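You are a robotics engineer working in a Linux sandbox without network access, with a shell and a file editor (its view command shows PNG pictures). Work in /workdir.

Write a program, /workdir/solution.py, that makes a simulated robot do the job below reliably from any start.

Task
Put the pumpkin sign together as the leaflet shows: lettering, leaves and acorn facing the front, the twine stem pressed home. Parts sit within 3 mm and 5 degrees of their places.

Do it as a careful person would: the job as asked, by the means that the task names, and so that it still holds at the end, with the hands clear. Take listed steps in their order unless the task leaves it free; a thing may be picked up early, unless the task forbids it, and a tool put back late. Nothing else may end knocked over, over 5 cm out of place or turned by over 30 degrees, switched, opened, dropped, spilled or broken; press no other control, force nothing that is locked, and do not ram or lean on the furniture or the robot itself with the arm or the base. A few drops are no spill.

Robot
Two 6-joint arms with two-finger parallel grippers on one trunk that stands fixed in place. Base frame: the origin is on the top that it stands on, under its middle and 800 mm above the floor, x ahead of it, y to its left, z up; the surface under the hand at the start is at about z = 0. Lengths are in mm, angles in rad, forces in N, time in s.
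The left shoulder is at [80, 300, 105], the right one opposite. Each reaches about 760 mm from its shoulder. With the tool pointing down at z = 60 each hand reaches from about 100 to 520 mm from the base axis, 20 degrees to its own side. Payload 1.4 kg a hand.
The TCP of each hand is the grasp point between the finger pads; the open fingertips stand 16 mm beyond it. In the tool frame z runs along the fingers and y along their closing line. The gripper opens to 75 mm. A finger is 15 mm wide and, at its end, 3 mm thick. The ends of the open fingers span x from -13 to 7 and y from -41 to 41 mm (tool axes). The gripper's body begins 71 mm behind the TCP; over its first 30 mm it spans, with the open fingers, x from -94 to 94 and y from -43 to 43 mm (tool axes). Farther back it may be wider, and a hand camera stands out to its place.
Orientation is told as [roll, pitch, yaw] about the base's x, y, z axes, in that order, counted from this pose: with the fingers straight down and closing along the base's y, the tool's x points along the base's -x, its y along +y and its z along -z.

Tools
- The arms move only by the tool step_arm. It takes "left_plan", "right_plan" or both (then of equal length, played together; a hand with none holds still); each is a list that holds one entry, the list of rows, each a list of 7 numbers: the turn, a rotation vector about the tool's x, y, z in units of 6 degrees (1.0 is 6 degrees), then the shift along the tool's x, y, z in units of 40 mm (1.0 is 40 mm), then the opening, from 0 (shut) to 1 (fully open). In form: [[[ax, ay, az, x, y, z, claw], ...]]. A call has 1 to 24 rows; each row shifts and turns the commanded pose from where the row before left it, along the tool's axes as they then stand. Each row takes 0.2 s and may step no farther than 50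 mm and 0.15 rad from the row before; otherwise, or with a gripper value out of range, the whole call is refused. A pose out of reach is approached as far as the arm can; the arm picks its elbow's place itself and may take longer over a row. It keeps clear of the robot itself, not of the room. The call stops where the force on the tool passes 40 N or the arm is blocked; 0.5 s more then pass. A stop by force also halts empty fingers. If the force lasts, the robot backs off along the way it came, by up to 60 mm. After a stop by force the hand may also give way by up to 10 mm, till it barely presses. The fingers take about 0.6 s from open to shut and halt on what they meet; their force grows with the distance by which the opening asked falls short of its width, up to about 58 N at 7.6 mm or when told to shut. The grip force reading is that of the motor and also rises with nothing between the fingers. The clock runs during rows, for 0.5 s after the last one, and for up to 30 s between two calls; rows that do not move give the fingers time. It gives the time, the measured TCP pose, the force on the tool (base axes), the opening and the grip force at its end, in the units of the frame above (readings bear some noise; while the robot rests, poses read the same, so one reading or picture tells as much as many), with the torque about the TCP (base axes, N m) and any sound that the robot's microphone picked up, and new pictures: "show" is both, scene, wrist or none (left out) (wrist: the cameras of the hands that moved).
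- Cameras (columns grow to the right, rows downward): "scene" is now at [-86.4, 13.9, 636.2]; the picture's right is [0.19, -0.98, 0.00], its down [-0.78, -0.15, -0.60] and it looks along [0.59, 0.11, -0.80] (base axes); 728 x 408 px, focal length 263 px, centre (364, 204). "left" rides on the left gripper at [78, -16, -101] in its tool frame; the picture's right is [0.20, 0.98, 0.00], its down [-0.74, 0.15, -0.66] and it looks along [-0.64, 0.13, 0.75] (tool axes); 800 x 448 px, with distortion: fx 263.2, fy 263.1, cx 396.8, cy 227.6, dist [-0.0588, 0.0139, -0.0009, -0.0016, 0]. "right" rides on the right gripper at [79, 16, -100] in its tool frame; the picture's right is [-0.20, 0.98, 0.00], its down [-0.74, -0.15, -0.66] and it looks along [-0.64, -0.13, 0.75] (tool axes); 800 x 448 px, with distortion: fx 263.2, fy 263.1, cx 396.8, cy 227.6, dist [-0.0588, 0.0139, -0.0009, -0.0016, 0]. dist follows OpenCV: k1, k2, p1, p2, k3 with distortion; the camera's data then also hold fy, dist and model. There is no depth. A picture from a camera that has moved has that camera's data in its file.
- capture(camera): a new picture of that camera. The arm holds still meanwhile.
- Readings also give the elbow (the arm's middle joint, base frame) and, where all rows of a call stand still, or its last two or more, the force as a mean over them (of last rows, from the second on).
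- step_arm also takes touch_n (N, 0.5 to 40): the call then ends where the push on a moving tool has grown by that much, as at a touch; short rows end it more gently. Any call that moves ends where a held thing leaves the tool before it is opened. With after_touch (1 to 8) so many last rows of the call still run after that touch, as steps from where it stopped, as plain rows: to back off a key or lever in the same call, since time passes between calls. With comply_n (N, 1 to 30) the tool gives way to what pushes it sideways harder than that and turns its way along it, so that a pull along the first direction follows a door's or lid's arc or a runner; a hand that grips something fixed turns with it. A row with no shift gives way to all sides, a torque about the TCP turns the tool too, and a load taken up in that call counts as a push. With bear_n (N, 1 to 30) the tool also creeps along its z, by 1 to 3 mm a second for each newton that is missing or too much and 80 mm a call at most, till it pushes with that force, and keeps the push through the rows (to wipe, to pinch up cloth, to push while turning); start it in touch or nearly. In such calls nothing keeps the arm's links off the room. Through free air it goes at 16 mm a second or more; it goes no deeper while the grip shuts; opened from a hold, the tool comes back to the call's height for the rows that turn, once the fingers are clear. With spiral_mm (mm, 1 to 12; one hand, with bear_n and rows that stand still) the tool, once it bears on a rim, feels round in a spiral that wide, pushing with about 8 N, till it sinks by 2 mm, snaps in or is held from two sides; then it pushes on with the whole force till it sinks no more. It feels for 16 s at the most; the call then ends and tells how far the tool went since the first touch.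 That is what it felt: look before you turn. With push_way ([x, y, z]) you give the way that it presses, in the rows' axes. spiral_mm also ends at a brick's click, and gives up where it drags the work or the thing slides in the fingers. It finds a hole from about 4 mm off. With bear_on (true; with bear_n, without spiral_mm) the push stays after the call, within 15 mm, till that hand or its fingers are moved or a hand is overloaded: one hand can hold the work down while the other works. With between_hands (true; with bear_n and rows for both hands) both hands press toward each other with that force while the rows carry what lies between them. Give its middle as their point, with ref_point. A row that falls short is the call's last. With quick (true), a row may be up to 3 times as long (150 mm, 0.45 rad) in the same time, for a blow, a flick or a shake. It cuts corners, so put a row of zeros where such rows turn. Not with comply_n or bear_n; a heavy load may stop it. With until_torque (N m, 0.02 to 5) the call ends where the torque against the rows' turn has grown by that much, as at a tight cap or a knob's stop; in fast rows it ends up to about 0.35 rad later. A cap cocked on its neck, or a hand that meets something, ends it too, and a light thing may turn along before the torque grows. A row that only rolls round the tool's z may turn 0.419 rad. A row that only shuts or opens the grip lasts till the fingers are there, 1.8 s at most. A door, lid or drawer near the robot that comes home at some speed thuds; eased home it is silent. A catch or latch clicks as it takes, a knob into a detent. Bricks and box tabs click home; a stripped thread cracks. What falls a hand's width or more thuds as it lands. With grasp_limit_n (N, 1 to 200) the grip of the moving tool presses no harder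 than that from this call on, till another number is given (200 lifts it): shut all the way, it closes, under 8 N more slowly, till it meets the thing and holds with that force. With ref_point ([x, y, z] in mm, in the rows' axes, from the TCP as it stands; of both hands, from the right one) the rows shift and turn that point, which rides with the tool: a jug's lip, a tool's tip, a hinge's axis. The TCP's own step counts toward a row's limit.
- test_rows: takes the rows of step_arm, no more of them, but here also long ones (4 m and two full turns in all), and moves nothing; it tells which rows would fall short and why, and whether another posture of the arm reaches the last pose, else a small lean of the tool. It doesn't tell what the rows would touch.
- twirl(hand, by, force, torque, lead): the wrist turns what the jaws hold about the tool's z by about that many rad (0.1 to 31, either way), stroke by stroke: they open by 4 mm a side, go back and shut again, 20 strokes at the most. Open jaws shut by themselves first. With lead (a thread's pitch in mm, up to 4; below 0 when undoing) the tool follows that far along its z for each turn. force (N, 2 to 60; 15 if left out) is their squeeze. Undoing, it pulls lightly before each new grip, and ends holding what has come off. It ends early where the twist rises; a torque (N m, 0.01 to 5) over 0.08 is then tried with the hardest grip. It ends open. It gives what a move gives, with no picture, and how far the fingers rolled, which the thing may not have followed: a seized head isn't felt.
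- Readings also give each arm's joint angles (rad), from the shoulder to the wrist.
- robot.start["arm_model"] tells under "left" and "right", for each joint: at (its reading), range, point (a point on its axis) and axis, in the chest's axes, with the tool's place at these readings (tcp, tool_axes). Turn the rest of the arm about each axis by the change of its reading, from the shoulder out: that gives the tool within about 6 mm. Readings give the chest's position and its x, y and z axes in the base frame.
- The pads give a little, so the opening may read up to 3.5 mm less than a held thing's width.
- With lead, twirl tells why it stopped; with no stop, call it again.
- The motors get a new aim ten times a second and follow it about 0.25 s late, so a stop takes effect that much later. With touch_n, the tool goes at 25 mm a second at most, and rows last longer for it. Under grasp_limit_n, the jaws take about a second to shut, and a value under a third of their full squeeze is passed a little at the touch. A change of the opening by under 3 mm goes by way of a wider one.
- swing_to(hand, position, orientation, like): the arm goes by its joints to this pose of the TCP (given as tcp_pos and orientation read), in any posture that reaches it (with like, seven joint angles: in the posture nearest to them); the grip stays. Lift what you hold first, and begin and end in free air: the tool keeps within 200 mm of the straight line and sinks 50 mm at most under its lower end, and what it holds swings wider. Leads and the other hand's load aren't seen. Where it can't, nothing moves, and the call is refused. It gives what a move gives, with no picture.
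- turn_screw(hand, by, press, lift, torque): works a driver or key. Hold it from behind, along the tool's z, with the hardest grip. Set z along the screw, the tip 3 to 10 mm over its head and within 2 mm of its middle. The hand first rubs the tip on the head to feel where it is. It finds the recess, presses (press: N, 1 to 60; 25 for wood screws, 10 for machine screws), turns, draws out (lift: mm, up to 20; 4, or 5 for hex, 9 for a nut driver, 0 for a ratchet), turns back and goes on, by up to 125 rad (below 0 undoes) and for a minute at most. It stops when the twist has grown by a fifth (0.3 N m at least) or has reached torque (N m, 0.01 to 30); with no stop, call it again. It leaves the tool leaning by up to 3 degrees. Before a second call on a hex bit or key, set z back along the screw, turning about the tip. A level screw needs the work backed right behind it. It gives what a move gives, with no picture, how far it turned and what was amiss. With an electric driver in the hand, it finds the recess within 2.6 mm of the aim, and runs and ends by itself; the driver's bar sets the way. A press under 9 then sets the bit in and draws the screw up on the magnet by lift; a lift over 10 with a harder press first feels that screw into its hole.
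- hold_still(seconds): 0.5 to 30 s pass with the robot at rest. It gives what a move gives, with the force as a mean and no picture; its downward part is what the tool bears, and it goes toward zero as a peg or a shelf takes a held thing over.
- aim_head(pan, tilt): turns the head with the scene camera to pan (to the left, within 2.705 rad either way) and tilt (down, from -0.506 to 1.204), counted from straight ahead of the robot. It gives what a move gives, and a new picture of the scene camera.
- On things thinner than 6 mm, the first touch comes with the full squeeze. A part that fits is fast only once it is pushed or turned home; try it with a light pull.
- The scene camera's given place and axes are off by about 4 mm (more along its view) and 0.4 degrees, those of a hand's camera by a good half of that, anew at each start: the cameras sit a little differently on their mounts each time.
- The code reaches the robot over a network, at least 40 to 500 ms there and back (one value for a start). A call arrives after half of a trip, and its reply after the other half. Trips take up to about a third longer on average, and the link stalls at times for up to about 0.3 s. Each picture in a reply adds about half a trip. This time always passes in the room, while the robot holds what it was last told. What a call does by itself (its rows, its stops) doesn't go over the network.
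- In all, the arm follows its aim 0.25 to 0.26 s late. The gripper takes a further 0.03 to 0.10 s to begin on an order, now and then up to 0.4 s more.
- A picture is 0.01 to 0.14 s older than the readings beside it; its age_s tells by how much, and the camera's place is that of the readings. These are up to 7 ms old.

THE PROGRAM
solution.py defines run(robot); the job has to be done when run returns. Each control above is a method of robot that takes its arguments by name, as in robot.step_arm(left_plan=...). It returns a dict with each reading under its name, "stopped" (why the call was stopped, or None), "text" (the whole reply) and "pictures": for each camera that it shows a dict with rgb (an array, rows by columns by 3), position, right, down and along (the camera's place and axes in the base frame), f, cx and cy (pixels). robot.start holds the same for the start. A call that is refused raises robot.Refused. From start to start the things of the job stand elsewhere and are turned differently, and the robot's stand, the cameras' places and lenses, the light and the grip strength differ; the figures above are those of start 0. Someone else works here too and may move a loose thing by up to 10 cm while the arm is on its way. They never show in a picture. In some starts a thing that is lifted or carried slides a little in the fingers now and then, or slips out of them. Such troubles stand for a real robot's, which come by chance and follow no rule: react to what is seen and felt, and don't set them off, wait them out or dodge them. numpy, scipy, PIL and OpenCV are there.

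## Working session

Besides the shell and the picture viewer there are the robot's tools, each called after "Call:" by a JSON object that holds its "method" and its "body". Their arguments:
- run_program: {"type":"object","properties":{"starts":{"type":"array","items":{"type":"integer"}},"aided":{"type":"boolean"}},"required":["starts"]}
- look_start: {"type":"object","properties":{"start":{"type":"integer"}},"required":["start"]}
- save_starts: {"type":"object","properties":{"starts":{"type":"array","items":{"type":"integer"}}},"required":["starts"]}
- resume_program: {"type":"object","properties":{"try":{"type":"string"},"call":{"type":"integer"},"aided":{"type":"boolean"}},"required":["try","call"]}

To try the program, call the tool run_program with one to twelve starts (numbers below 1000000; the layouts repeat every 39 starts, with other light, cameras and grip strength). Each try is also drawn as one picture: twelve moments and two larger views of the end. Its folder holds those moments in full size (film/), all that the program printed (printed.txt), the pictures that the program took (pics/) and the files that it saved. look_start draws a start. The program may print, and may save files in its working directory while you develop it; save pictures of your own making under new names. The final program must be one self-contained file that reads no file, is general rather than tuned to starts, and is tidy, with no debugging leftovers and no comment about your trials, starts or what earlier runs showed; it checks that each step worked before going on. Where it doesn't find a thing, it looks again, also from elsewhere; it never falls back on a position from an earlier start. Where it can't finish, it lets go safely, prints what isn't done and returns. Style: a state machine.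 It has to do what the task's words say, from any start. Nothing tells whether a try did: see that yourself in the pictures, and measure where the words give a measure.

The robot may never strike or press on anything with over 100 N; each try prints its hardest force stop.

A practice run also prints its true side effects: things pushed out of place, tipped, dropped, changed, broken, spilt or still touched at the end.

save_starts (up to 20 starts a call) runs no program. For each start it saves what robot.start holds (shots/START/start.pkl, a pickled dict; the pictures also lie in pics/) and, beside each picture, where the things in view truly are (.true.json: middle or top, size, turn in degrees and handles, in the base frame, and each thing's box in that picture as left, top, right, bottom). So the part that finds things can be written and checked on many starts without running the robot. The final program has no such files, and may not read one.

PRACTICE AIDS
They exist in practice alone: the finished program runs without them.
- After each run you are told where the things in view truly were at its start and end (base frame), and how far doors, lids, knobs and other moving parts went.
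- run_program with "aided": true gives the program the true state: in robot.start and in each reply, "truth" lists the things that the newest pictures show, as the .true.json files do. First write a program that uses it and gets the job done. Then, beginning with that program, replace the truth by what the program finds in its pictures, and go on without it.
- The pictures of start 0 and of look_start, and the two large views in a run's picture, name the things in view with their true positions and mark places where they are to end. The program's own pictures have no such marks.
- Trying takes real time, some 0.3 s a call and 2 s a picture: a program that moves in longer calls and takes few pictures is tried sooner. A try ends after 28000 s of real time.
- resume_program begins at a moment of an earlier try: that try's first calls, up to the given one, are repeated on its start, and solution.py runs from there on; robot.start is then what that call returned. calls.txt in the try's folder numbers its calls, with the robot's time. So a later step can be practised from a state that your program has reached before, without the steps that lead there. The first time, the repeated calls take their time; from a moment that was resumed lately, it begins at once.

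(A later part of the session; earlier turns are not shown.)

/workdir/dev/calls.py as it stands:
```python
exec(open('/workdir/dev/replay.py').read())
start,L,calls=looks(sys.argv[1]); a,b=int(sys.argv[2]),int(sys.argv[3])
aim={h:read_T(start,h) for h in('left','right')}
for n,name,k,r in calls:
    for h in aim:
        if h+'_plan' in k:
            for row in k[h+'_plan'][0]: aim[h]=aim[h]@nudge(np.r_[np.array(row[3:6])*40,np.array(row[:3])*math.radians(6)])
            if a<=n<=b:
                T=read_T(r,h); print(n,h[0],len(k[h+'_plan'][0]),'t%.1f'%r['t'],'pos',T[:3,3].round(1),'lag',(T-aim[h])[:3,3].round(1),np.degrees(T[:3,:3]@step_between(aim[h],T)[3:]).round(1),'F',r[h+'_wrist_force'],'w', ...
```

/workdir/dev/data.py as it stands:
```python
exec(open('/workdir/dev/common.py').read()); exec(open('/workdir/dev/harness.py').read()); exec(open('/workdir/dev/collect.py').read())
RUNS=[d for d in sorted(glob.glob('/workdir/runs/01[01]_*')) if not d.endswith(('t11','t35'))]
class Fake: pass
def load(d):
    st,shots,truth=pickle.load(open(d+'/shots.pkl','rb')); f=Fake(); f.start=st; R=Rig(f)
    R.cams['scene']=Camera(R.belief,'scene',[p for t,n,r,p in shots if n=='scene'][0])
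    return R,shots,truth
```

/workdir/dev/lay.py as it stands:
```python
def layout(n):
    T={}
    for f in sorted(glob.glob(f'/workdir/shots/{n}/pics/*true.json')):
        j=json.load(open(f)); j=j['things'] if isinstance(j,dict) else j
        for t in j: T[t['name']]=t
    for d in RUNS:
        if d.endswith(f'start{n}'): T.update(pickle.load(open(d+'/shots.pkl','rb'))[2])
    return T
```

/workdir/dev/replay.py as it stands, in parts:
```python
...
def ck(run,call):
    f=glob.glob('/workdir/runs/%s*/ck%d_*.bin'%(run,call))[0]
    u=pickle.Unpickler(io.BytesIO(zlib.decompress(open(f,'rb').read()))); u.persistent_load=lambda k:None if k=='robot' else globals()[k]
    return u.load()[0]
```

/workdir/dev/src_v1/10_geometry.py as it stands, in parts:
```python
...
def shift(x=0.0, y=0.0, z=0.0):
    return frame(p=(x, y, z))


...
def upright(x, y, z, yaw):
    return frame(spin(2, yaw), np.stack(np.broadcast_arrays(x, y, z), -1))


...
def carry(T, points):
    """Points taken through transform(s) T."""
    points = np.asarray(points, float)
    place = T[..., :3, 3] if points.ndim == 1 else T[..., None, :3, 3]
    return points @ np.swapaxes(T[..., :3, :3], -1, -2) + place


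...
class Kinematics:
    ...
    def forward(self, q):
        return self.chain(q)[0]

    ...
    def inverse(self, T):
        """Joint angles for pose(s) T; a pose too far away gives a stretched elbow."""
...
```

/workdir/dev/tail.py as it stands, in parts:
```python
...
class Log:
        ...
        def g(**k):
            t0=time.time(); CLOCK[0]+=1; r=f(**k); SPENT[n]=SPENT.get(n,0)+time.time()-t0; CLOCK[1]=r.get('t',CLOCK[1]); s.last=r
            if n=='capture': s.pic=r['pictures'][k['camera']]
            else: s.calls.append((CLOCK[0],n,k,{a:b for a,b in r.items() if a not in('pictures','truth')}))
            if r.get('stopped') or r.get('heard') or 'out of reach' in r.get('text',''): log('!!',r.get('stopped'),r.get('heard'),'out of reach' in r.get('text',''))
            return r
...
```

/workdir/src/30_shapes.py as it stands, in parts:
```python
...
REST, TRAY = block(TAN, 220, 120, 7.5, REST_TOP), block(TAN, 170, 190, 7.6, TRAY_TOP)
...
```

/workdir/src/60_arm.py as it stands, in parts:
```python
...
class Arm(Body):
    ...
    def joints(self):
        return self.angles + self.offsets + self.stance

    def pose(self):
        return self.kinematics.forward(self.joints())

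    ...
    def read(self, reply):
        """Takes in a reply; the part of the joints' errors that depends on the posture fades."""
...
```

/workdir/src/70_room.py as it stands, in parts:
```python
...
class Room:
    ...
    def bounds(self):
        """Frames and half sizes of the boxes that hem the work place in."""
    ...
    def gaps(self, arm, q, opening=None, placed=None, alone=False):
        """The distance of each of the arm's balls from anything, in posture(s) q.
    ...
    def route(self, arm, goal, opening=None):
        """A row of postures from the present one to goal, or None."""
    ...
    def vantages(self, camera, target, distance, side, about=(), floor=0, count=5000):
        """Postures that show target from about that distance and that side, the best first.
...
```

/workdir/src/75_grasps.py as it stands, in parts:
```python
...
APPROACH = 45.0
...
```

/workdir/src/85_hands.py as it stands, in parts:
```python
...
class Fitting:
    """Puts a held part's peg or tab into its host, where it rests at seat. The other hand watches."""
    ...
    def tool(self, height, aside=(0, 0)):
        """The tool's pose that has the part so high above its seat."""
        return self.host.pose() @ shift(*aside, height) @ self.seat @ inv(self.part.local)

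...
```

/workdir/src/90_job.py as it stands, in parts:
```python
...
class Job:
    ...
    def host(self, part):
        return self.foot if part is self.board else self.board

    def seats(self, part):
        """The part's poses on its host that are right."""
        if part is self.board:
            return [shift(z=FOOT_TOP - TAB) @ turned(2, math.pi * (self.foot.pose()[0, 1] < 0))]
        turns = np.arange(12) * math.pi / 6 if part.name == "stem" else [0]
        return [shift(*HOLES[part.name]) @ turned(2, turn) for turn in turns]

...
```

View /workdir/v/a.jpg

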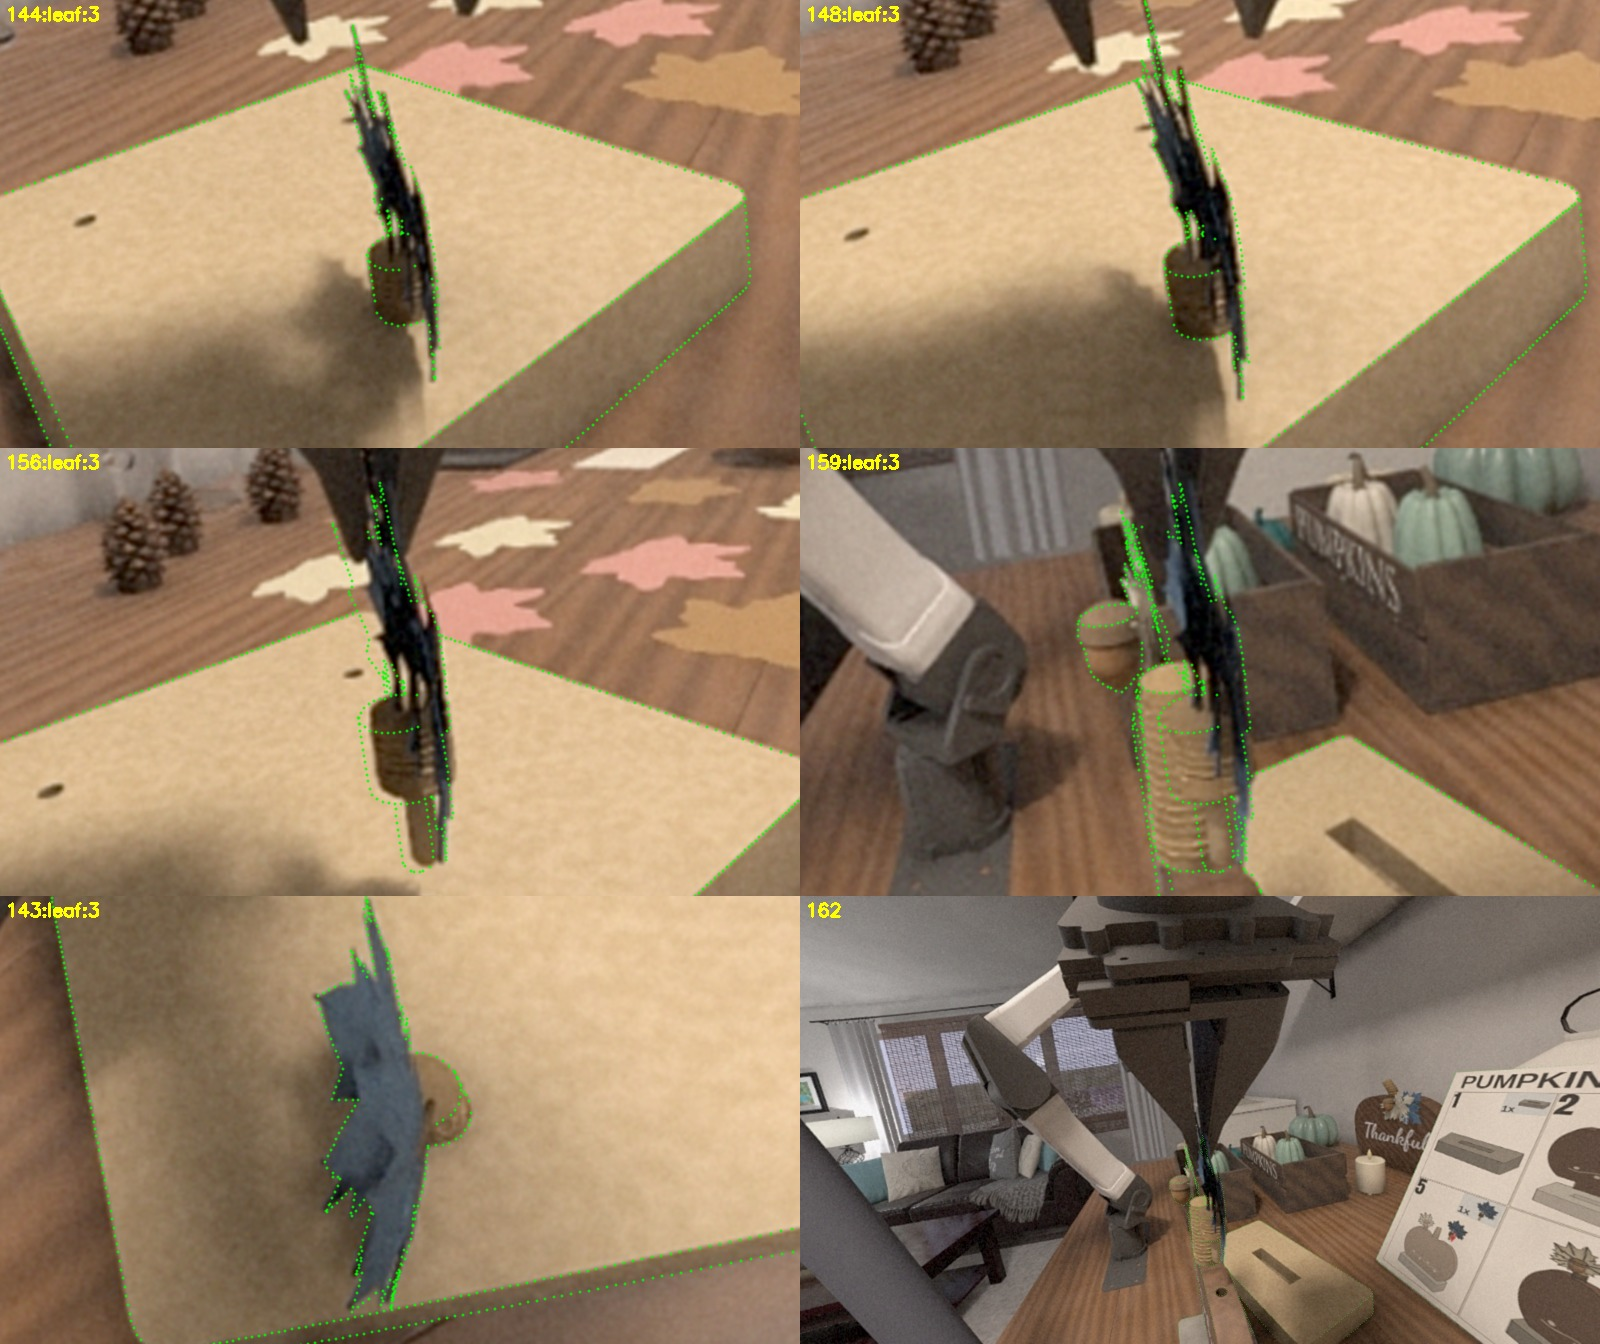

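```bash
cd /workdir && cat > dev/w2.py <<'E'
exec(open('/workdir/dev/replay.py').read())
job=ck('016_start0',634); arm=job.part.parent; R=job.room; part=job.part
F=Fitting(job.hands,arm,job.board,job.seats(part)[0]); w=F.watcher
arm.angles=arm.kinematics.inverse(F.tool(40))-arm.offsets-arm.stance
print(arm.joints(),w.joints())
arm.bound_for=arm.kinematics.inverse(np.array([F.tool(0),F.tool(0)@shift(z=-APPROACH)]))
mouth=carry(F.host.pose()@F.seat,F.tip+30*Z); print(mouth, all(t.known for t in job.things.values()))
for side in [(1,0,.7),(1,.7,.8),(-1,0,.5),(-.6,1,.7)]:
    t0=time.time(); V=R.vantages(job.eyes.hands[w],mouth,135,np.array(side),(F.host,part))
    print(side,len(V),[( (w.kinematics.forward(q)@job.eyes.hands[w].local)[:3,3]-mouth).round() for q in V[:3]],[R.route(w,q) is not None for q in V[:4]],time.time()-t0)
E
python dev/w2.py; grep -h "watcher\|TROUBLE\|feel\|  down 9" runs/016_start{0,4,26}/log.txt | cut -c1-100
```

```text
[ 0.901 -0.29   1.57   1.231 -0.44  -0.511] [ 0.595 -0.544  1.436  1.304 -0.007  0.003]
[185.553 -44.565 185.33 ] True
(1, 0, 0.7) 0 [] [] 0.03825020790100098
(1, 0.7, 0.8) 0 [] [] 0.06597185134887695
(-1, 0, 0.5) 0 [] [] 0.062491655349731445
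(-0.6, 1, 0.7) 0 [] [] 0.06307363510131836
 108 228 watcher [ 55.73 125.58 269.92]
 141 259   down 9 [-1.57  0.16 18.82] [0.2 0.7 5.5]
 142 260   feel [0. 1.] [-1.41  0.09 18.56] [-1.6 -2.   4.4]
 143 261   feel [ 0. -1.] [-1.9  -1.4  18.88] [ 1.3 -1.6  5.4]
 144 262   feel [1. 0.] [-1.52  0.01 18.7 ] [ 0.7 -0.4  5.5]
 145 263   feel [-1.  0.] [-2.03 -1.28 18.71] [ 0.3 -2.9  5.2]
 146 264   feel [1.  1.6] [-1.12  0.49 18.58] [-1.8 -0.9  3.3]
 147 265   feel [-1.  -1.6] [-1.63 -1.64 18.68] [ 1.9 -3.1  4.7]
 148 265   feel [-1.   1.6] [-1.43  0.19 18.39] [-4.  -6.5  3.1]
 149 266   feel [ 1.  -1.6] [-1.26 -0.31 18.48] [3.2 1.9 4.2]
 163 279   down 9 [-1.96  0.47 18.78] [1.2 1.7 7. ]
 164 280   feel [0. 1.] [-1.68  1.37 18.51] [1.3 2.  6.1]
 165 281   feel [ 0. -1.] [-2.42 -0.96 18.63] [-1.2 -4.4  0.2]
 166 282   feel [1. 0.] [-1.72  0.79 18.69] [-1.  -2.6  1.4]
 167 283   feel [-1.  0.] [-2.42  0.1  18.6 ] [-1.7 -5.1  1.8]
 168 284   feel [1.  1.6] [-2.05  1.11 18.43] [-0.6 -0.2  2.3]
 169 285   feel [-1.  -1.6] [-2.71 -0.81 18.64] [-0.3 -5.5  3.7]
 170 285   feel [-1.   1.6] [-2.12  0.72 18.73] [-2.1 -4.3  1.5]
 171 286   feel [ 1.  -1.6] [-2.33 -0.25 18.74] [ 1.5 -1.1  4.2]
 183 298   down 9 [-1.13  0.87 18.2 ] [0.  0.5 4.7]
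 184 298   feel [0. 1.] [-1.4   1.05 18.  ] [ 0.6 -0.4  5.4]
 185 299   feel [ 0. -1.] [-1.43 -0.23 18.11] [ 2.1 -2.2  4.7]
 186 300   feel [1. 0.] [-0.65  1.45 17.84] [-0.1  1.6  4. ]
 187 301   feel [-1.  0.] [-1.37  0.05 18.06] [ 0.4 -4.4  4.4]
 188 302   feel [1.  1.6] [-0.92  1.61 17.7 ] [-1.8 -0.4  2.8]
 189 303   feel [-1.  -1.6] [-1.66 -0.05 18.11] [ 2.  -3.1  5.1]
 190 304   feel [-1.   1.6] [-1.55  0.1  17.89] [-2.3 -6.7  0.4]
 191 305   feel [ 1.  -1.6] [-1.74 -0.1  18.39] [ 3.3 -0.4  1.7]
 209 322   down 9 [-2.1  -0.92 18.3 ] [0.5 0.  4.4]
 210 323   feel [0. 1.] [-1.77  0.07 18.27] [-0.6 -2.8  3.5]
 211 323   feel [ 0. -1.] [-2.26 -1.49 18.28] [ 1.2 -1.9  3.8]
 212 324   feel [1. 0.] [-1.68 -0.8  18.09] [-1.6 -2.5  0.1]
 213 325   feel [-1.  0.] [-2.16 -1.48 18.02] [ 0.1 -3.2  3.5]
 214 326   feel [1.  1.6] [-1.15  0.01 17.88] [-0.5  0.4  1. ]
 215 327   feel [-1.  -1.6] [-1.77 -1.45 17.79] [ 2.5 -2.7  5.1]
 216 328   feel [-1.   1.6] [-1.19 -0.17 17.65] [-2.3 -5.1  2.1]
 217 329   feel [ 1.  -1.6] [-1.65 -1.44 18.26] [3.5 0.8 3. ]
 242 352   down 9 [ 0.54 -0.36 12.73] [ 0.4  2.1 -0.2]
 279 413 TROUBLE the left arm finds no free way
 310 472 watcher [149.11 143.24  38.42]
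 328 488   down 9 [-3.45  3.25 18.12] [-0.8 -2.1  4.9]
 329 489   feel [0. 1.] [-3.32  4.03 18.17] [-1.   0.3  6. ]
 330 490   feel [ 0. -1.] [-4.32  2.86 18.25] [ 0.8 -0.1  5.7]
 331 491   feel [1. 0.] [-3.66  4.08 18.4 ] [-1.   0.6  5.3]
 332 492   feel [-1.  0.] [-4.5   2.75 18.31] [-0.8 -1.1  4.1]
 333 492   feel [1.  1.6] [-3.87  4.87 18.36] [-2.3 -0.4  4.6]
 334 493   feel [-1.  -1.6] [-4.54  1.74 18.42] [ 0.1 -0.9  3.9]
 335 494   feel [-1.   1.6] [-4.22  4.7  18.5 ] [-2.5 -2.6  1.9]
 336 495   feel [ 1.  -1.6] [-4.81  2.73 18.52] [ 1.1 -0.1  5.3]
 361 517   down 9 [ 0.61 -0.22  7.78] [0.8 2.5 3.3]
 447 653 watcher [111.89   1.57  78.14]
 468 672   down 9 [-0.03  1.03 11.05] [ 1.4 -0.8  2.1]
 574 825 TROUBLE the leaf spray is not where it was
 590 856 TROUBLE the leaf spray is not where it was
 601 876 TROUBLE the leaf spray is not where it was
 632 931 TROUBLE the leaf spray is not to be seen in the hand
 641 942 TROUBLE the leaf spray is not to be seen in the hand
  61 139 TROUBLE the right hand does not get to the acorn spray
 186 344 watcher [124.1  -26.01 135.05]
 207 362   down 9 [ 1.53 -0.56 11.58] [1.3 1.1 0.1]
 265 450 watcher [100.21  -1.5   68.03]
 287 470   down 9 [ 0.19  0.69 11.23] [-0.5  0.3  2.1]
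 378 619 watcher [113.7    7.45  79.46]
 399 638   down 9 [-0.29  0.85  8.71] [ 1.7 -0.7  2.5]
 498 776 watcher [ 99.82 -10.62  90.65]
 501 781 watcher [79.82 46.11 75.15]
 524 803   down 9 [0.05 0.47 8.93] [2.6 0.5 2.7]
 152 291 watcher [ 97.55 -27.85 138.8 ]
 156 303 watcher [110.47 137.84  59.54]
 179 325   down 9 [-2.02  1.06 19.12] [ 1.2 -2.   5.5]
 180 326   feel [0. 1.] [-1.39  1.39 18.78] [-4.  -2.7  1.6]
 181 327   feel [ 0. -1.] [-2.41  0.12 19.28] [4.3 0.8 3.6]
 182 328   feel [1. 0.] [-1.42  1.51 18.65] [-3.7 -2.6 -0.4]
 183 329   feel [-1.  0.] [-2.7  -0.37 18.31] [-0.1 -5.4  2.5]
 184 330   feel [1.  1.6] [-1.71  1.02 18.34] [-3.6 -3.4  1.4]
 185 331   feel [-1.  -1.6] [-2.87 -0.78 18.67] [ 2.7 -4.7  3.2]
 186 332   feel [-1.   1.6] [-1.93  0.73 18.34] [-6.  -5.4 -1. ]
 187 332   feel [ 1.  -1.6] [-0.92  1.21 18.15] [ 2.3  1.9 -1. ]
 199 344   down 9 [-0.92  1.46 15.  ] [ 3.4  1.7 -1.6]
 200 345   feel [0. 1.] [ 0.2   2.97 12.87] [-2.8 -0.4 -1.2]
 284 461 watcher [105.01 -10.55  88.46]
 303 478   down 9 [-0.03  0.46 10.1 ] [ 3.3 -1.2  2.3]
 393 615 watcher [93.92 -0.3  93.32]
 420 641   down 9 [ 1.42 -0.15 16.45] [-1.   1.7  4.5]
 421 642   feel [0. 1.] [ 1.6  -0.45 16.26] [-0.5  2.3  2.9]
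 422 642   feel [ 0. -1.] [ 2.2  -0.92 16.19] [1.8 1.3 4.2]
 423 643   feel [1. 0.] [ 1.92 -1.14  8.96] [-0.2  1.3  2.3]
 521 784 watcher [100.17  -3.26  61.21]
 524 788 watcher [ 94.28 -45.59  63.6 ]
 555 817   down 9 [-0.51  0.48  7.95] [ 3.4 -3.6  3.4]
```

```bash
cd /workdir && cat >> dev/w2.py <<'E'
_g=R.gap
def gap(arm,q,opening=None):
    G=R.gaps(arm,q,opening); g=G.min(-1)
    if q.ndim==2 and len(q)>50: 
        o=np.argsort(-g)[:40]; print(len(q),'best gaps',g[o][::8].round(),'ball',G.argmin(-1)[o][::4]+2)
    return g
R.gap=gap
for side in [(1,0,.7),(1,.7,.8),(-1,0,.5),(-.6,1,.7)]: R.vantages(job.eyes.hands[w],mouth,135,np.array(side),(F.host,part))
print(R.bounds())
E
python dev/w2.py | tail -32 | head -8; sed -n '/STATE deliver board/,/STATE choose board/p' runs/016_start0/log.txt | grep -v "feel" | cut -c1-130 | head -120
```

```text
[ 0.901 -0.29   1.57   1.231 -0.44  -0.511] [ 0.595 -0.544  1.436  1.304 -0.007  0.003]
[185.553 -44.565 185.33 ] True
(1, 0, 0.7) 0 [] [] 0.025064945220947266
(1, 0.7, 0.8) 0 [] [] 0.048154592514038086
(-1, 0, 0.5) 0 [] [] 0.043572187423706055
(-0.6, 1, 0.7) 0 [] [] 0.04377388954162598
190 best gaps [22.  9.  6.  2.  0.] ball [ 2 43  2 13 46 38  2  2  2 13]
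300 best gaps [13.  6.  4.  1.  0.] ball [22  2 22  2 27  2 22 27  2  2]
 104 216 STATE deliver board
 104 216 deliver 2.9
 105 216    look 24 scene tray:0.79/0.38/0.0 foot:1.00/0.56/0.3 rest:0.97/0.52/0.1 board:0.83/0.12/0.4 leafl:0.98/0.60/0.2 
 107 222       settle 1 3 [ 0.08 -0.58 -1.9 ]
 108 228 watcher [ 55.73 125.58 269.92]
 110 229    look 25 left tray:0.95/0.20/1.4 foot:0.76/0.24/1.4 rest:1.00/0.77/2.2 board:0.76/0.16/1.9 leafl:0.91/0.67/2.5 
 111 229    look 26 scene tray:0.91/0.39/0.0 foot:1.00/0.49/0.0 rest:0.98/0.65/0.1 board:0.87/0.08/0.3 leafl:1.00/0.63/0.3 
 112 229    look 27 left tray:0.94/0.21/0.1 foot:0.74/0.23/0.1 rest:1.00/0.77/0.1 board:0.78/0.16/0.2 leafl:0.91/0.67/0.2 
 113 229    look 28 right rest:0.91/0.24/0.6 board:0.75/0.15/0.2 leafl:1.00/0.85/0.2 
 113 229    at [ 1.49 -1.32 39.21] [0.06 0.39 0.08] [ 0.3  3.2 -0.3]
 116 236       settle 3 1.5 [-0.44 -0.81 -1.11]
 118 237    look 29 left tray:0.95/0.21/1.8 foot:0.75/0.24/1.1 rest:1.00/0.75/0.7 board:0.80/0.17/0.8 leafl:0.92/0.67/1.3 
 119 237    look 30 right rest:0.89/0.23/0.4 board:0.76/0.16/0.1 leafl:1.00/0.85/0.2 
 119 237    at [ 0.94 -0.67 29.96] [-0.05 -0.12  0.11] [-0.6 -2.3 -4.2]
 125 244       settle 6 0.6 [ 0.09 -1.28 -0.71]
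 127 245    look 31 left tray:0.96/0.20/0.8 foot:0.79/0.22/0.7 rest:1.00/0.72/0.7 board:0.71/0.18/0.1 leafl:0.91/0.67/0.8 
 128 245    look 32 right rest:0.92/0.20/0.5 board:0.78/0.15/0.1 leafl:1.00/0.86/0.2 
 128 245    at [ 1.72 -0.39 21.48] [-0.02 -0.23 -0.11] [-0.7 -0.6 -2.5]
 130 249       settle 2 0.6 [0.37 0.41 0.4 ]
 132 250    look 33 left tray:0.95/0.20/0.8 foot:0.78/0.26/0.9 rest:1.00/0.75/0.8 board:0.77/0.16/0.6 leafl:0.91/0.66/0.6 
 133 250    look 34 right rest:0.91/0.23/0.1 board:0.74/0.14/0.0 leafl:1.00/0.85/0.2 
 133 250    at [-0.25  0.77 22.8 ] [0.07 0.07 0.06] [-0.4 -0.8 -2.5]
 134 252       settle 1 0.6 [0.38 0.46 0.4 ]
 136 254    look 35 left tray:0.96/0.20/0.6 foot:0.75/0.24/0.4 rest:1.00/0.73/0.3 board:0.75/0.18/0.5 leafl:0.90/0.66/0.5 
 137 254    look 36 right rest:0.89/0.19/0.1 board:0.78/0.16/0.0 leafl:1.00/0.85/0.2 
 137 254    at [-0.38  0.65 22.76] [0.13 0.08 0.08] [-0.6  0.1 -2. ]
 138 257   down 0 [-1.38  0.6  21.  ] [1.7 1.7 0.5]
 139 257   down 3 [-1.44 -0.66 19.68] [ 0.3 -0.1  1.8]
 140 258   down 6 [-1.97 -1.04 19.48] [0.7 0.3 3.9]
 141 259   down 9 [-1.57  0.16 18.82] [0.2 0.7 5.5]
 151 268    look 37 left tray:0.96/0.19/1.3 foot:0.71/0.24/0.6 rest:1.00/0.74/0.6 board:0.76/0.18/2.3 leafl:0.90/0.66/1.0 
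 152 268    look 38 right rest:0.93/0.16/1.6 board:0.77/0.14/0.8 leafl:1.00/0.83/1.7 
 152 268    at [-0.9   0.52 17.69] [ 0.25  1.11 -0.18] [ 2.2 -0.2  2.9]
 156 273       settle 4 0.6 [0.39 0.14 0.48]
 158 274    look 39 left tray:0.94/0.21/0.3 foot:0.77/0.23/0.3 rest:1.00/0.75/0.2 board:0.77/0.17/0.6 leafl:0.90/0.66/0.3 
 159 274    look 40 right rest:0.91/0.19/0.2 board:0.69/0.13/0.0 leafl:1.00/0.85/0.4 
 159 274    at [ 0.1  -0.37 22.48] [ 0.05 -0.03  0.05] [ 1.1  2.4 -0.1]
 160 277   down 0 [-0.92  1.04 20.54] [-3.4 -2.2 -3.6]
 161 277   down 3 [-1.94  0.66 19.59] [1.6 1.8 2.2]
 162 278   down 6 [-1.73  1.16 19.12] [-0.8 -0.2  2.4]
 163 279   down 9 [-1.96  0.47 18.78] [1.2 1.7 7. ]
 173 287    look 41 left tray:0.91/0.18/0.5 foot:0.80/0.21/0.4 rest:1.00/0.71/0.4 board:0.77/0.17/2.1 leafl:0.88/0.66/0.5 
 174 287    look 42 right rest:0.92/0.21/1.9 board:0.75/0.14/0.6 leafl:1.00/0.84/1.9 
 174 287    at [-1.33  0.66 18.06] [ 0.39  0.72 -0.26] [ 1.1 -1.2  4.4]
 176 291       settle 2 0.6 [0.31 0.06 1.27]
 178 292    look 43 left tray:0.91/0.20/0.8 foot:0.68/0.25/0.5 rest:1.00/0.75/0.2 board:0.77/0.18/0.4 leafl:0.89/0.66/0.5 
 179 292    look 44 right rest:0.90/0.22/0.2 board:0.76/0.16/0.1 leafl:1.00/0.85/0.3 
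 179 292    at [-0.1   0.71 23.67] [ 0.1  -0.08 -0.06] [-0.8 -0.6 -5.5]
 180 295   down 0 [-1.96  0.42 20.09] [ 1.6  2.8 -0.4]
 181 296   down 3 [-1.03  1.19 18.84] [1.1 1.1 0.7]
 182 297   down 6 [-1.5   0.6  18.55] [1.4 1.2 2.2]
 183 298   down 9 [-1.13  0.87 18.2 ] [0.  0.5 4.7]
 193 306    look 45 left tray:0.96/0.20/0.3 foot:0.80/0.27/0.2 rest:1.00/0.74/0.2 board:0.80/0.18/1.7 leafl:0.90/0.66/0.3 
 194 306    look 46 right rest:0.93/0.19/1.2 board:0.77/0.14/0.5 leafl:1.00/0.85/1.2 
 194 306    at [-0.89  0.35 17.66] [ 0.18  0.64 -0.13] [ 2.4 -0.1  2.5]
 197 310       settle 3 0.6 [-0.48 -0.07  0.71]
 199 312    look 47 left tray:0.93/0.20/0.2 foot:0.74/0.28/0.2 rest:1.00/0.74/0.2 board:0.77/0.18/1.3 leafl:0.89/0.66/0.2 
 200 312    look 48 right rest:0.90/0.25/0.2 board:0.75/0.14/0.0 leafl:1.00/0.84/0.4 
 200 312    at [-0.16 -2.75 22.65] [-0.13  0.06  0.28] [ 1.7  1.6 -0.7]
 202 315       settle 2 0.6 [-0.02  0.38  0.19]
 204 316    look 49 left tray:0.93/0.20/0.3 foot:0.74/0.23/0.2 rest:1.00/0.75/0.2 board:0.79/0.19/0.4 leafl:0.89/0.66/0.2 
 205 316    look 50 right rest:0.94/0.20/0.2 board:0.70/0.15/0.0 leafl:1.00/0.85/0.3 
 205 316    at [-0.12 -0.7  22.65] [ 0.15  0.02 -0.21] [ 0.2 -1.4 -3.3]
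 206 319   down 0 [-1.27 -0.58 22.02] [-0.9  0.5 -0.2]
 207 320   down 3 [-0.02 -1.78 19.88] [ 0.1  0.8 -0.4]
 208 321   down 6 [-1.33 -0.35 18.93] [0.8 1.5 1.7]
 209 322   down 9 [-2.1  -0.92 18.3 ] [0.5 0.  4.4]
 219 330    look 51 left tray:0.93/0.20/0.7 foot:0.74/0.27/0.6 rest:1.00/0.76/0.6 board:0.80/0.19/2.4 leafl:0.90/0.66/0.5 
 220 330    look 52 right rest:0.92/0.23/1.6 board:0.75/0.14/0.5 leafl:1.00/0.85/1.7 
 220 330    at [-0.48 -0.43 17.44] [ 0.36  0.53 -0.15] [2.3 0.1 3.6]
 224 335       settle 4 0.6 [0.08 0.06 0.55]
 226 337    look 53 left tray:0.94/0.20/0.2 foot:0.80/0.28/0.2 rest:1.00/0.75/0.2 board:0.79/0.18/0.9 leafl:0.89/0.66/0.2 
 227 337    look 54 right rest:0.93/0.24/0.2 board:0.74/0.14/0.1 leafl:1.00/0.85/0.2 
 227 337    at [ 0.7  -1.15 22.87] [0.04 0.03 0.23] [-0.1  0.6 -1.2]
 230 341       settle 3 0.6 [-0.53  0.05  0.63]
 232 342    look 55 left tray:0.92/0.19/0.1 foot:0.79/0.25/0.0 rest:1.00/0.73/0.0 board:0.76/0.19/0.4 leafl:0.89/0.67/0.1 
 233 342    look 56 right rest:0.96/0.24/0.2 board:0.75/0.15/0.0 leafl:1.00/0.85/0.2 
 233 342    at [ 1.09 -0.92 23.05] [-0.02 -0.08  0.04] [ 0.3  1.6 -0.2]
 235 346       settle 2 0.6 [-0.42 -0.07  0.07]
 237 347    look 57 left tray:0.95/0.20/0.1 foot:0.76/0.27/0.0 rest:1.00/0.74/0.0 board:0.78/0.19/0.1 leafl:0.90/0.67/0.0 
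 238 347    look 58 right rest:0.92/0.22/0.1 board:0.73/0.15/0.0 leafl:1.00/0.85/0.1 
 238 347    at [ 1.17 -0.54 22.56] [ 0.02 -0.09  0.03] [-0.8  1.  -2.9]
 239 349   down 0 [ 1.12 -0.32 21.98] [ 1.2  0.6 -1.5]
 240 350   down 3 [ 1.2  -0.47 18.38] [ 0.1  1.5 -0.4]
 241 351   down 6 [ 0.68 -0.21 15.66] [-0.6  2.4  0.8]
 242 352   down 9 [ 0.54 -0.36 12.73] [ 0.4  2.1 -0.2]
 244 353    look 59 left tray:0.94/0.20/0.1 foot:0.70/0.22/0.1 rest:1.00/0.76/0.1 board:0.77/0.19/1.5 leafl:0.90/0.66/0.1 
 245 353    look 60 right rest:0.92/0.19/1.2 board:0.73/0.14/0.6 leafl:1.00/0.85/1.4 
 245 353    at [ 0.7  -0.09 12.13] [0.15 0.04 0.02] [ 0.7  0.3 -1. ]
 246 356   in 9.0 [ 0.02 -0.45 10.2 ] [-0.7  0.5 -0.5]
 247 357   in 6.0 [-0.57 -0.62  8.44] [1.4 0.9 0.7]
 248 357   in 3.0 [-0.05 -0.59  4.75] [ 0.6  0.7 -0.2]
 250 359    look 61 left tray:0.94/0.19/0.6 foot:0.68/0.15/0.2 rest:1.00/0.71/0.1 board:0.77/0.20/1.0 leafl:0.89/0.66/0.4 
 251 359    look 62 right rest:0.94/0.21/0.7 board:0.77/0.14/0.2 leafl:1.00/0.85/0.8 
 251 359    at [ 0.53 -0.68  4.44] [-0.16 -0.13  0.05] [0.  1.1 0.3]
 253 363   push 4 [ 2.   -0.75 -1.2 ] [0.  2.1 5.4]
 255 364    look 63 left tray:0.91/0.18/0.2 foot:0.77/0.19/0.2 rest:1.00/0.74/0.1 board:0.79/0.22/1.3 leafl:0.90/0.67/0.2 
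 256 364    look 64 right rest:0.89/0.21/3.2 board:0.76/0.15/1.0 leafl:1.00/0.83/2.3 
 256 364    at [ 0.51 -0.34 -0.32] [ 0.07 -0.1   0.08] [0.5 2.  5.8]
 257 367   push 8 [ 1.44 -0.36 -0.89] [-0.1  1.   8.2]
 259 368    look 65 left tray:0.95/0.16/0.5 foot:0.93/0.23/0.4 rest:1.00/0.73/0.4 board:0.78/0.21/0.8 leafl:0.89/0.67/0.2 
 260 368    look 66 right rest:0.89/0.19/2.0 board:0.75/0.14/0.6 leafl:1.00/0.84/1.1 
 260 368    at [ 0.8  -0.56 -0.21] [ 0.08 -0.18  0.06] [-1.1  1.1  7.7]
 266 376    look 67 left tray:0.92/0.20/0.1 foot:0.89/0.18/0.1 rest:1.00/0.68/0.1 board:0.82/0.27/1.1 leafl:0.90/0.67/0.1 
 267 376    look 68 right rest:0.90/0.27/2.2 board:0.90/0.20/2.1 leafl:0.98/0.85/0.8 
 267 376    at [ 0.01 -0.39 -0.36] [0.2  0.21 0.05] [-1.3  0.2 -2.4]
 267 376 STATE choose board
```

```bash
cd /workdir && awk '$1>=268 && $1<=372' runs/016_start0/log.txt | grep -v "feel\| look " | cut -c1-130; python dev/calls.py 016_start0 318 329; cat runs/016_start{0,4,12,26}/log.txt | grep "settle" | awk '{print $4, $5}' | sort | uniq -c | sort -k3,3n -k2,2n | awk '{printf "%s:%s×%s  ",$3,$2,$1}'
```

```text
 272 390 pick (np.float64(2.932189076741537), 'left', 20)
 279 413 TROUBLE the left arm finds no free way
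 279 413 STATE recover stem
 279 413 STATE choose stem
 279 413    misfit board [-0.07 -0.41 -0.04] 0.26
 279 413 STATE fetch stem
 284 428 pick (np.float64(2.88), 'right', 20)
 289 438    discover foot 0.69 -0.02 0.44 [181.74   2.57  25.15] [0. 0. 1.]
 290 441       settle 1 1.5 [-0.77 -0.37  1.01]
 294 445       settle 2 1.5 [-0.55  0.07 -1.19]
 297 448       settle 3 1.2 [ 0.19 -0.63 -0.22]
 298 450 take right stem width 18.7 20 miss [ 0.53 -0.39 -0.23  0.    0.    0.  ]
 302 453       settle 1 2.5 [ 0.7   0.1  -0.64]
 302 453 lifted [ 0.7   0.1  28.36] [-0.3 -0.8 -2.4] 18.7
 304 454 STATE deliver stem
 304 454 deliver 3.0
 308 465       settle 1 3 [ 0.39  0.17 -0.9 ]
 310 472 watcher [149.11 143.24  38.42]
 314 473    at [-1.37 -0.49 37.72] [-0.25 -0.07  0.02] [ 1.1  0.  -1. ]
 315 477       settle 1 1.5 [0.43 0.17 0.13]
 318 478    at [-0.63 -0.6  28.78] [-0.15  0.03 -0.19] [-0.7  2.7  2.6]
 321 482       settle 3 0.6 [-0.12  0.11 -0.49]
 324 483    at [-0.04 -0.21 19.74] [-0.19  0.04  0.07] [-0.4 -1.  -2.5]
 325 485   down 0 [-1.11  0.18 18.71] [0.1 2.6 3.5]
 326 486   down 3 [-1.04  1.13 18.35] [-1.8  1.3  3.4]
 327 487   down 6 [-2.04  1.58 18.4 ] [-1.8  0.6  4.9]
 328 488   down 9 [-3.45  3.25 18.12] [-0.8 -2.1  4.9]
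 339 496    at [-4.47  3.01 18.19] [ 2.68 -0.13 -0.59] [0.2 1.7 5. ]
 345 503       settle 6 0.6 [0.47 0.08 0.24]
 348 504    at [-1.06 -1.16 19.99] [-0.2   0.17 -0.12] [-0.6 -0.9 -1.8]
 350 507       settle 2 0.6 [0.01 0.16 0.19]
 353 509    at [ 1.4   0.22 19.85] [-0.33 -0.08  0.14] [-1.8 -1.4 -2.4]
 354 511       settle 1 0.6 [-0.52  0.17  0.28]
 357 512    at [ 0.23  0.13 20.74] [-0.09  0.08  0.06] [ 0.6 -0.1  0. ]
 358 515   down 0 [ 1.14  0.28 17.84] [1.  2.9 2.9]
 359 515   down 3 [ 0.56 -0.41 12.64] [0.8 3.  2. ]
 360 516   down 6 [ 0.49 -0.4  11.89] [-0.1  3.5  3.8]
 361 517   down 9 [ 0.61 -0.22  7.78] [0.8 2.5 3.3]
 364 518    at [ 1.24 -0.22  7.3 ] [-0.58  0.01  0.15] [-0.1  1.9  2.4]
 365 521   in 7.0 [ 0.93 -0.06  7.02] [ 0.2  0.4 -0.5]
 366 522   in 4.0 [ 0.58 -0.57  3.41] [-0.1  1.4  3.5]
 369 523    at [ 0.97 -0.41  2.77] [-0.07  0.24 -0.14] [ 1.1 -1.7  1.3]
 371 526 !! None snap False
 371 526   push 3 [ 1.06 -0.72 -0.24] [1.  2.7 6.4]
319 r 1 t480.5 pos [181.2  -0.8 223.6] lag [ 0.8  1.1 -1.8] [-0.5  0.2 -0.4] F [-1.0, 3.9, 4.0] w 18.7 
320 r 1 t481.4 pos [180.8  -0.8 223.7] lag [ 1.7  0.2 -5.6] [-0.4  0.3 -0.5] F [-1.8, -2.1, -5.0] w 18.7 
321 r 1 t482.3 pos [180.2  -0.4 223.9] lag [ 1.1  0.1 -5. ] [-0.5  0.4 -0.2] F [-0.1, -0.6, -2.6] w 18.7 
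325 r 1 t485.9 pos [180.3   0.  222.9] lag [ 0.4  1.6 -0.7] [-0.1  0.2  0.2] F [0.1, 2.6, 3.5] w 18.7 
326 r 1 t486.7 pos [181.   -0.  222.5] lag [1.3 1.7 8.8] [ 1.6 -0.4 -0.2] F [-1.8, 1.3, 3.4] w 18.7 
327 r 1 t487.6 pos [181.1   0.4 222.4] lag [1.8 0.5 8.3] [ 1.2 -0.5 -0.4] F [-1.8, 0.6, 4.9] w 18.7 
328 r 1 t488.5 pos [182.4   1.4 222. ] lag [ 3.3  0.5 13.2] [ 1.9 -1.2 -0.2] F [-0.8, -2.1, 4.9] w 18.7 
329 r 1 t489.4 pos [183.3   1.2 222. ] lag [ 2.9  4.9 16.1] [ 3.3 -1.2 -0.2] F [-1.0, 0.3, 6.0] w 18.7 
0.6:1×2  0.6:2×7  0.6:3×3  0.6:4×3  0.6:5×3  0.6:6×11  1.2:1×10  1.2:2×4  1.2:3×7  1.2:4×10  1.5:1×33  1.5:2×19  1.5:3×25  2:1×1  2:2×4  2:3×2  2.5:1×16  2.5:2×5  3:1×17  3:2×6  
```

```bash
cd /workdir && python - <<'E'
exec(open('dev/replay.py').read()); exec(open('dev/harness.py').read()); exec(open('dev/data.py').read()); exec(open('dev/lay.py').read())
for n in range(39):
    C=[]
    for f in sorted(glob.glob(f'/workdir/shots/{n}/pics/*true.json')):
        j=json.load(open(f)); j=j['things'] if isinstance(j,dict) else j
        C+=[(tuple(t['centre']),tuple(t.get('size',()))) for t in j if 'crate' in t['name']]
    T=layout(n); r=T.get('sign rest')
    if r and C:
        P=upright(*r['centre'][:2],0,math.radians(r['yaw'])); ym=carry(P,REST.points)[:,1].max()
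        c=sorted(set(C))[0]; print(n,c,'gap %.0f'%(c[0][1]-c[1][1]/2-ym), 'leaflet',T.get('sign leaflet',{}).get('centre'))
j=json.load(open('/workdir/shots/0/pics/'+sorted(f for f in os.listdir('/workdir/shots/0/pics') if 'true' in f)[0])); j=j['things'] if isinstance(j,dict) else j
for t in j: print(t['name'],t['centre'],t.get('size'))
E
```

```text
0 ((250.0, 460.0, 55.0), (150.0, 270.0, 110.0)) gap 59 leaflet [538.0, -82.0, 133.0]
1 ((300.0, 410.0, 55.0), (150.0, 270.0, 110.0)) gap 35 leaflet [588.0, -139.0, 133.0]
2 ((300.0, 460.0, 55.0), (150.0, 270.0, 110.0)) gap 50 leaflet None
3 ((300.0, 460.0, 55.0), (150.0, 270.0, 110.0)) gap 57 leaflet None
4 ((300.0, 560.0, 55.0), (150.0, 270.0, 110.0)) gap 65 leaflet [586.0, 50.0, 133.0]
5 ((300.0, 460.0, 55.0), (150.0, 270.0, 110.0)) gap 31 leaflet None
6 ((250.0, 410.0, 55.0), (150.0, 270.0, 110.0)) gap 91 leaflet [520.0, -136.0, 133.0]
7 ((300.0, 360.0, 55.0), (150.0, 270.0, 110.0)) gap 53 leaflet [587.0, -169.0, 133.0]
9 ((250.0, 360.0, 55.0), (150.0, 270.0, 110.0)) gap 45 leaflet [521.0, -63.0, 133.0]
11 ((300.0, 510.0, 55.0), (150.0, 270.0, 110.0)) gap 46 leaflet None
13 ((460.0, 460.0, 55.0), (150.0, 300.0, 110.0)) gap 25 leaflet [525.0, -85.0, 133.0]
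14 ((300.0, 460.0, 55.0), (150.0, 270.0, 110.0)) gap 105 leaflet None
15 ((300.0, 510.0, 55.0), (150.0, 270.0, 110.0)) gap 22 leaflet None
16 ((300.0, 360.0, 55.0), (150.0, 270.0, 110.0)) gap 24 leaflet [567.0, -127.0, 133.0]
26 ((300.0, 560.0, 55.0), (150.0, 270.0, 110.0)) gap 47 leaflet [574.0, 44.0, 133.0]
31 ((300.0, 560.0, 55.0), (150.0, 270.0, 110.0)) gap 45 leaflet None
32 ((300.0, 510.0, 55.0), (150.0, 270.0, 110.0)) gap 58 leaflet None
33 ((250.0, 460.0, 55.0), (150.0, 270.0, 110.0)) gap 81 leaflet [530.0, -56.0, 133.0]
34 ((300.0, 460.0, 55.0), (150.0, 270.0, 110.0)) gap 51 leaflet [559.0, -96.0, 133.0]
35 ((300.0, 560.0, 55.0), (150.0, 270.0, 110.0)) gap 41 leaflet None
slotted sign foot [329.0, -88.0, 16.0] [170.0, 78.0, 32.0]
pumpkin-shaped sign board [287.0, 144.0, 87.0] [206.0, 18.0, 160.0]
acorn spray [206.0, -184.0, 13.0] [69.0, 30.0, 89.0]
leaf spray [236.0, -309.0, 51.0] [69.0, 15.0, 89.0]
twine stem [358.0, -292.0, 39.0] [23.0, 23.0, 64.0]
mini pumpkin [280.0, 395.0, 36.0] [57.0, 57.0, 59.0]
sign trimmings board [293.0, -328.0, 13.0] [170.0, 190.0, 25.0]
mini pumpkin [217.0, 380.0, 36.0] [57.0, 57.0, 59.0]
mini pumpkin [427.0, 380.0, 36.0] [57.0, 57.0, 59.0]
tall foam gourd [270.0, 467.0, 75.0] [80.0, 81.0, 139.0]
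sign rest [287.0, 145.0, 14.0] [220.0, 120.0, 27.0]
wooden crate [250.0, 460.0, 55.0] [150.0, 270.0, 110.0]
mini pumpkin [490.0, 395.0, 36.0] [57.0, 57.0, 59.0]
wooden crate [460.0, 460.0, 55.0] [150.0, 300.0, 110.0]
fabric maple leaf [352.0, -502.0, 0.0] None
sign leaflet [538.0, -82.0, 133.0] [420.0, 193.0, 265.0]
```

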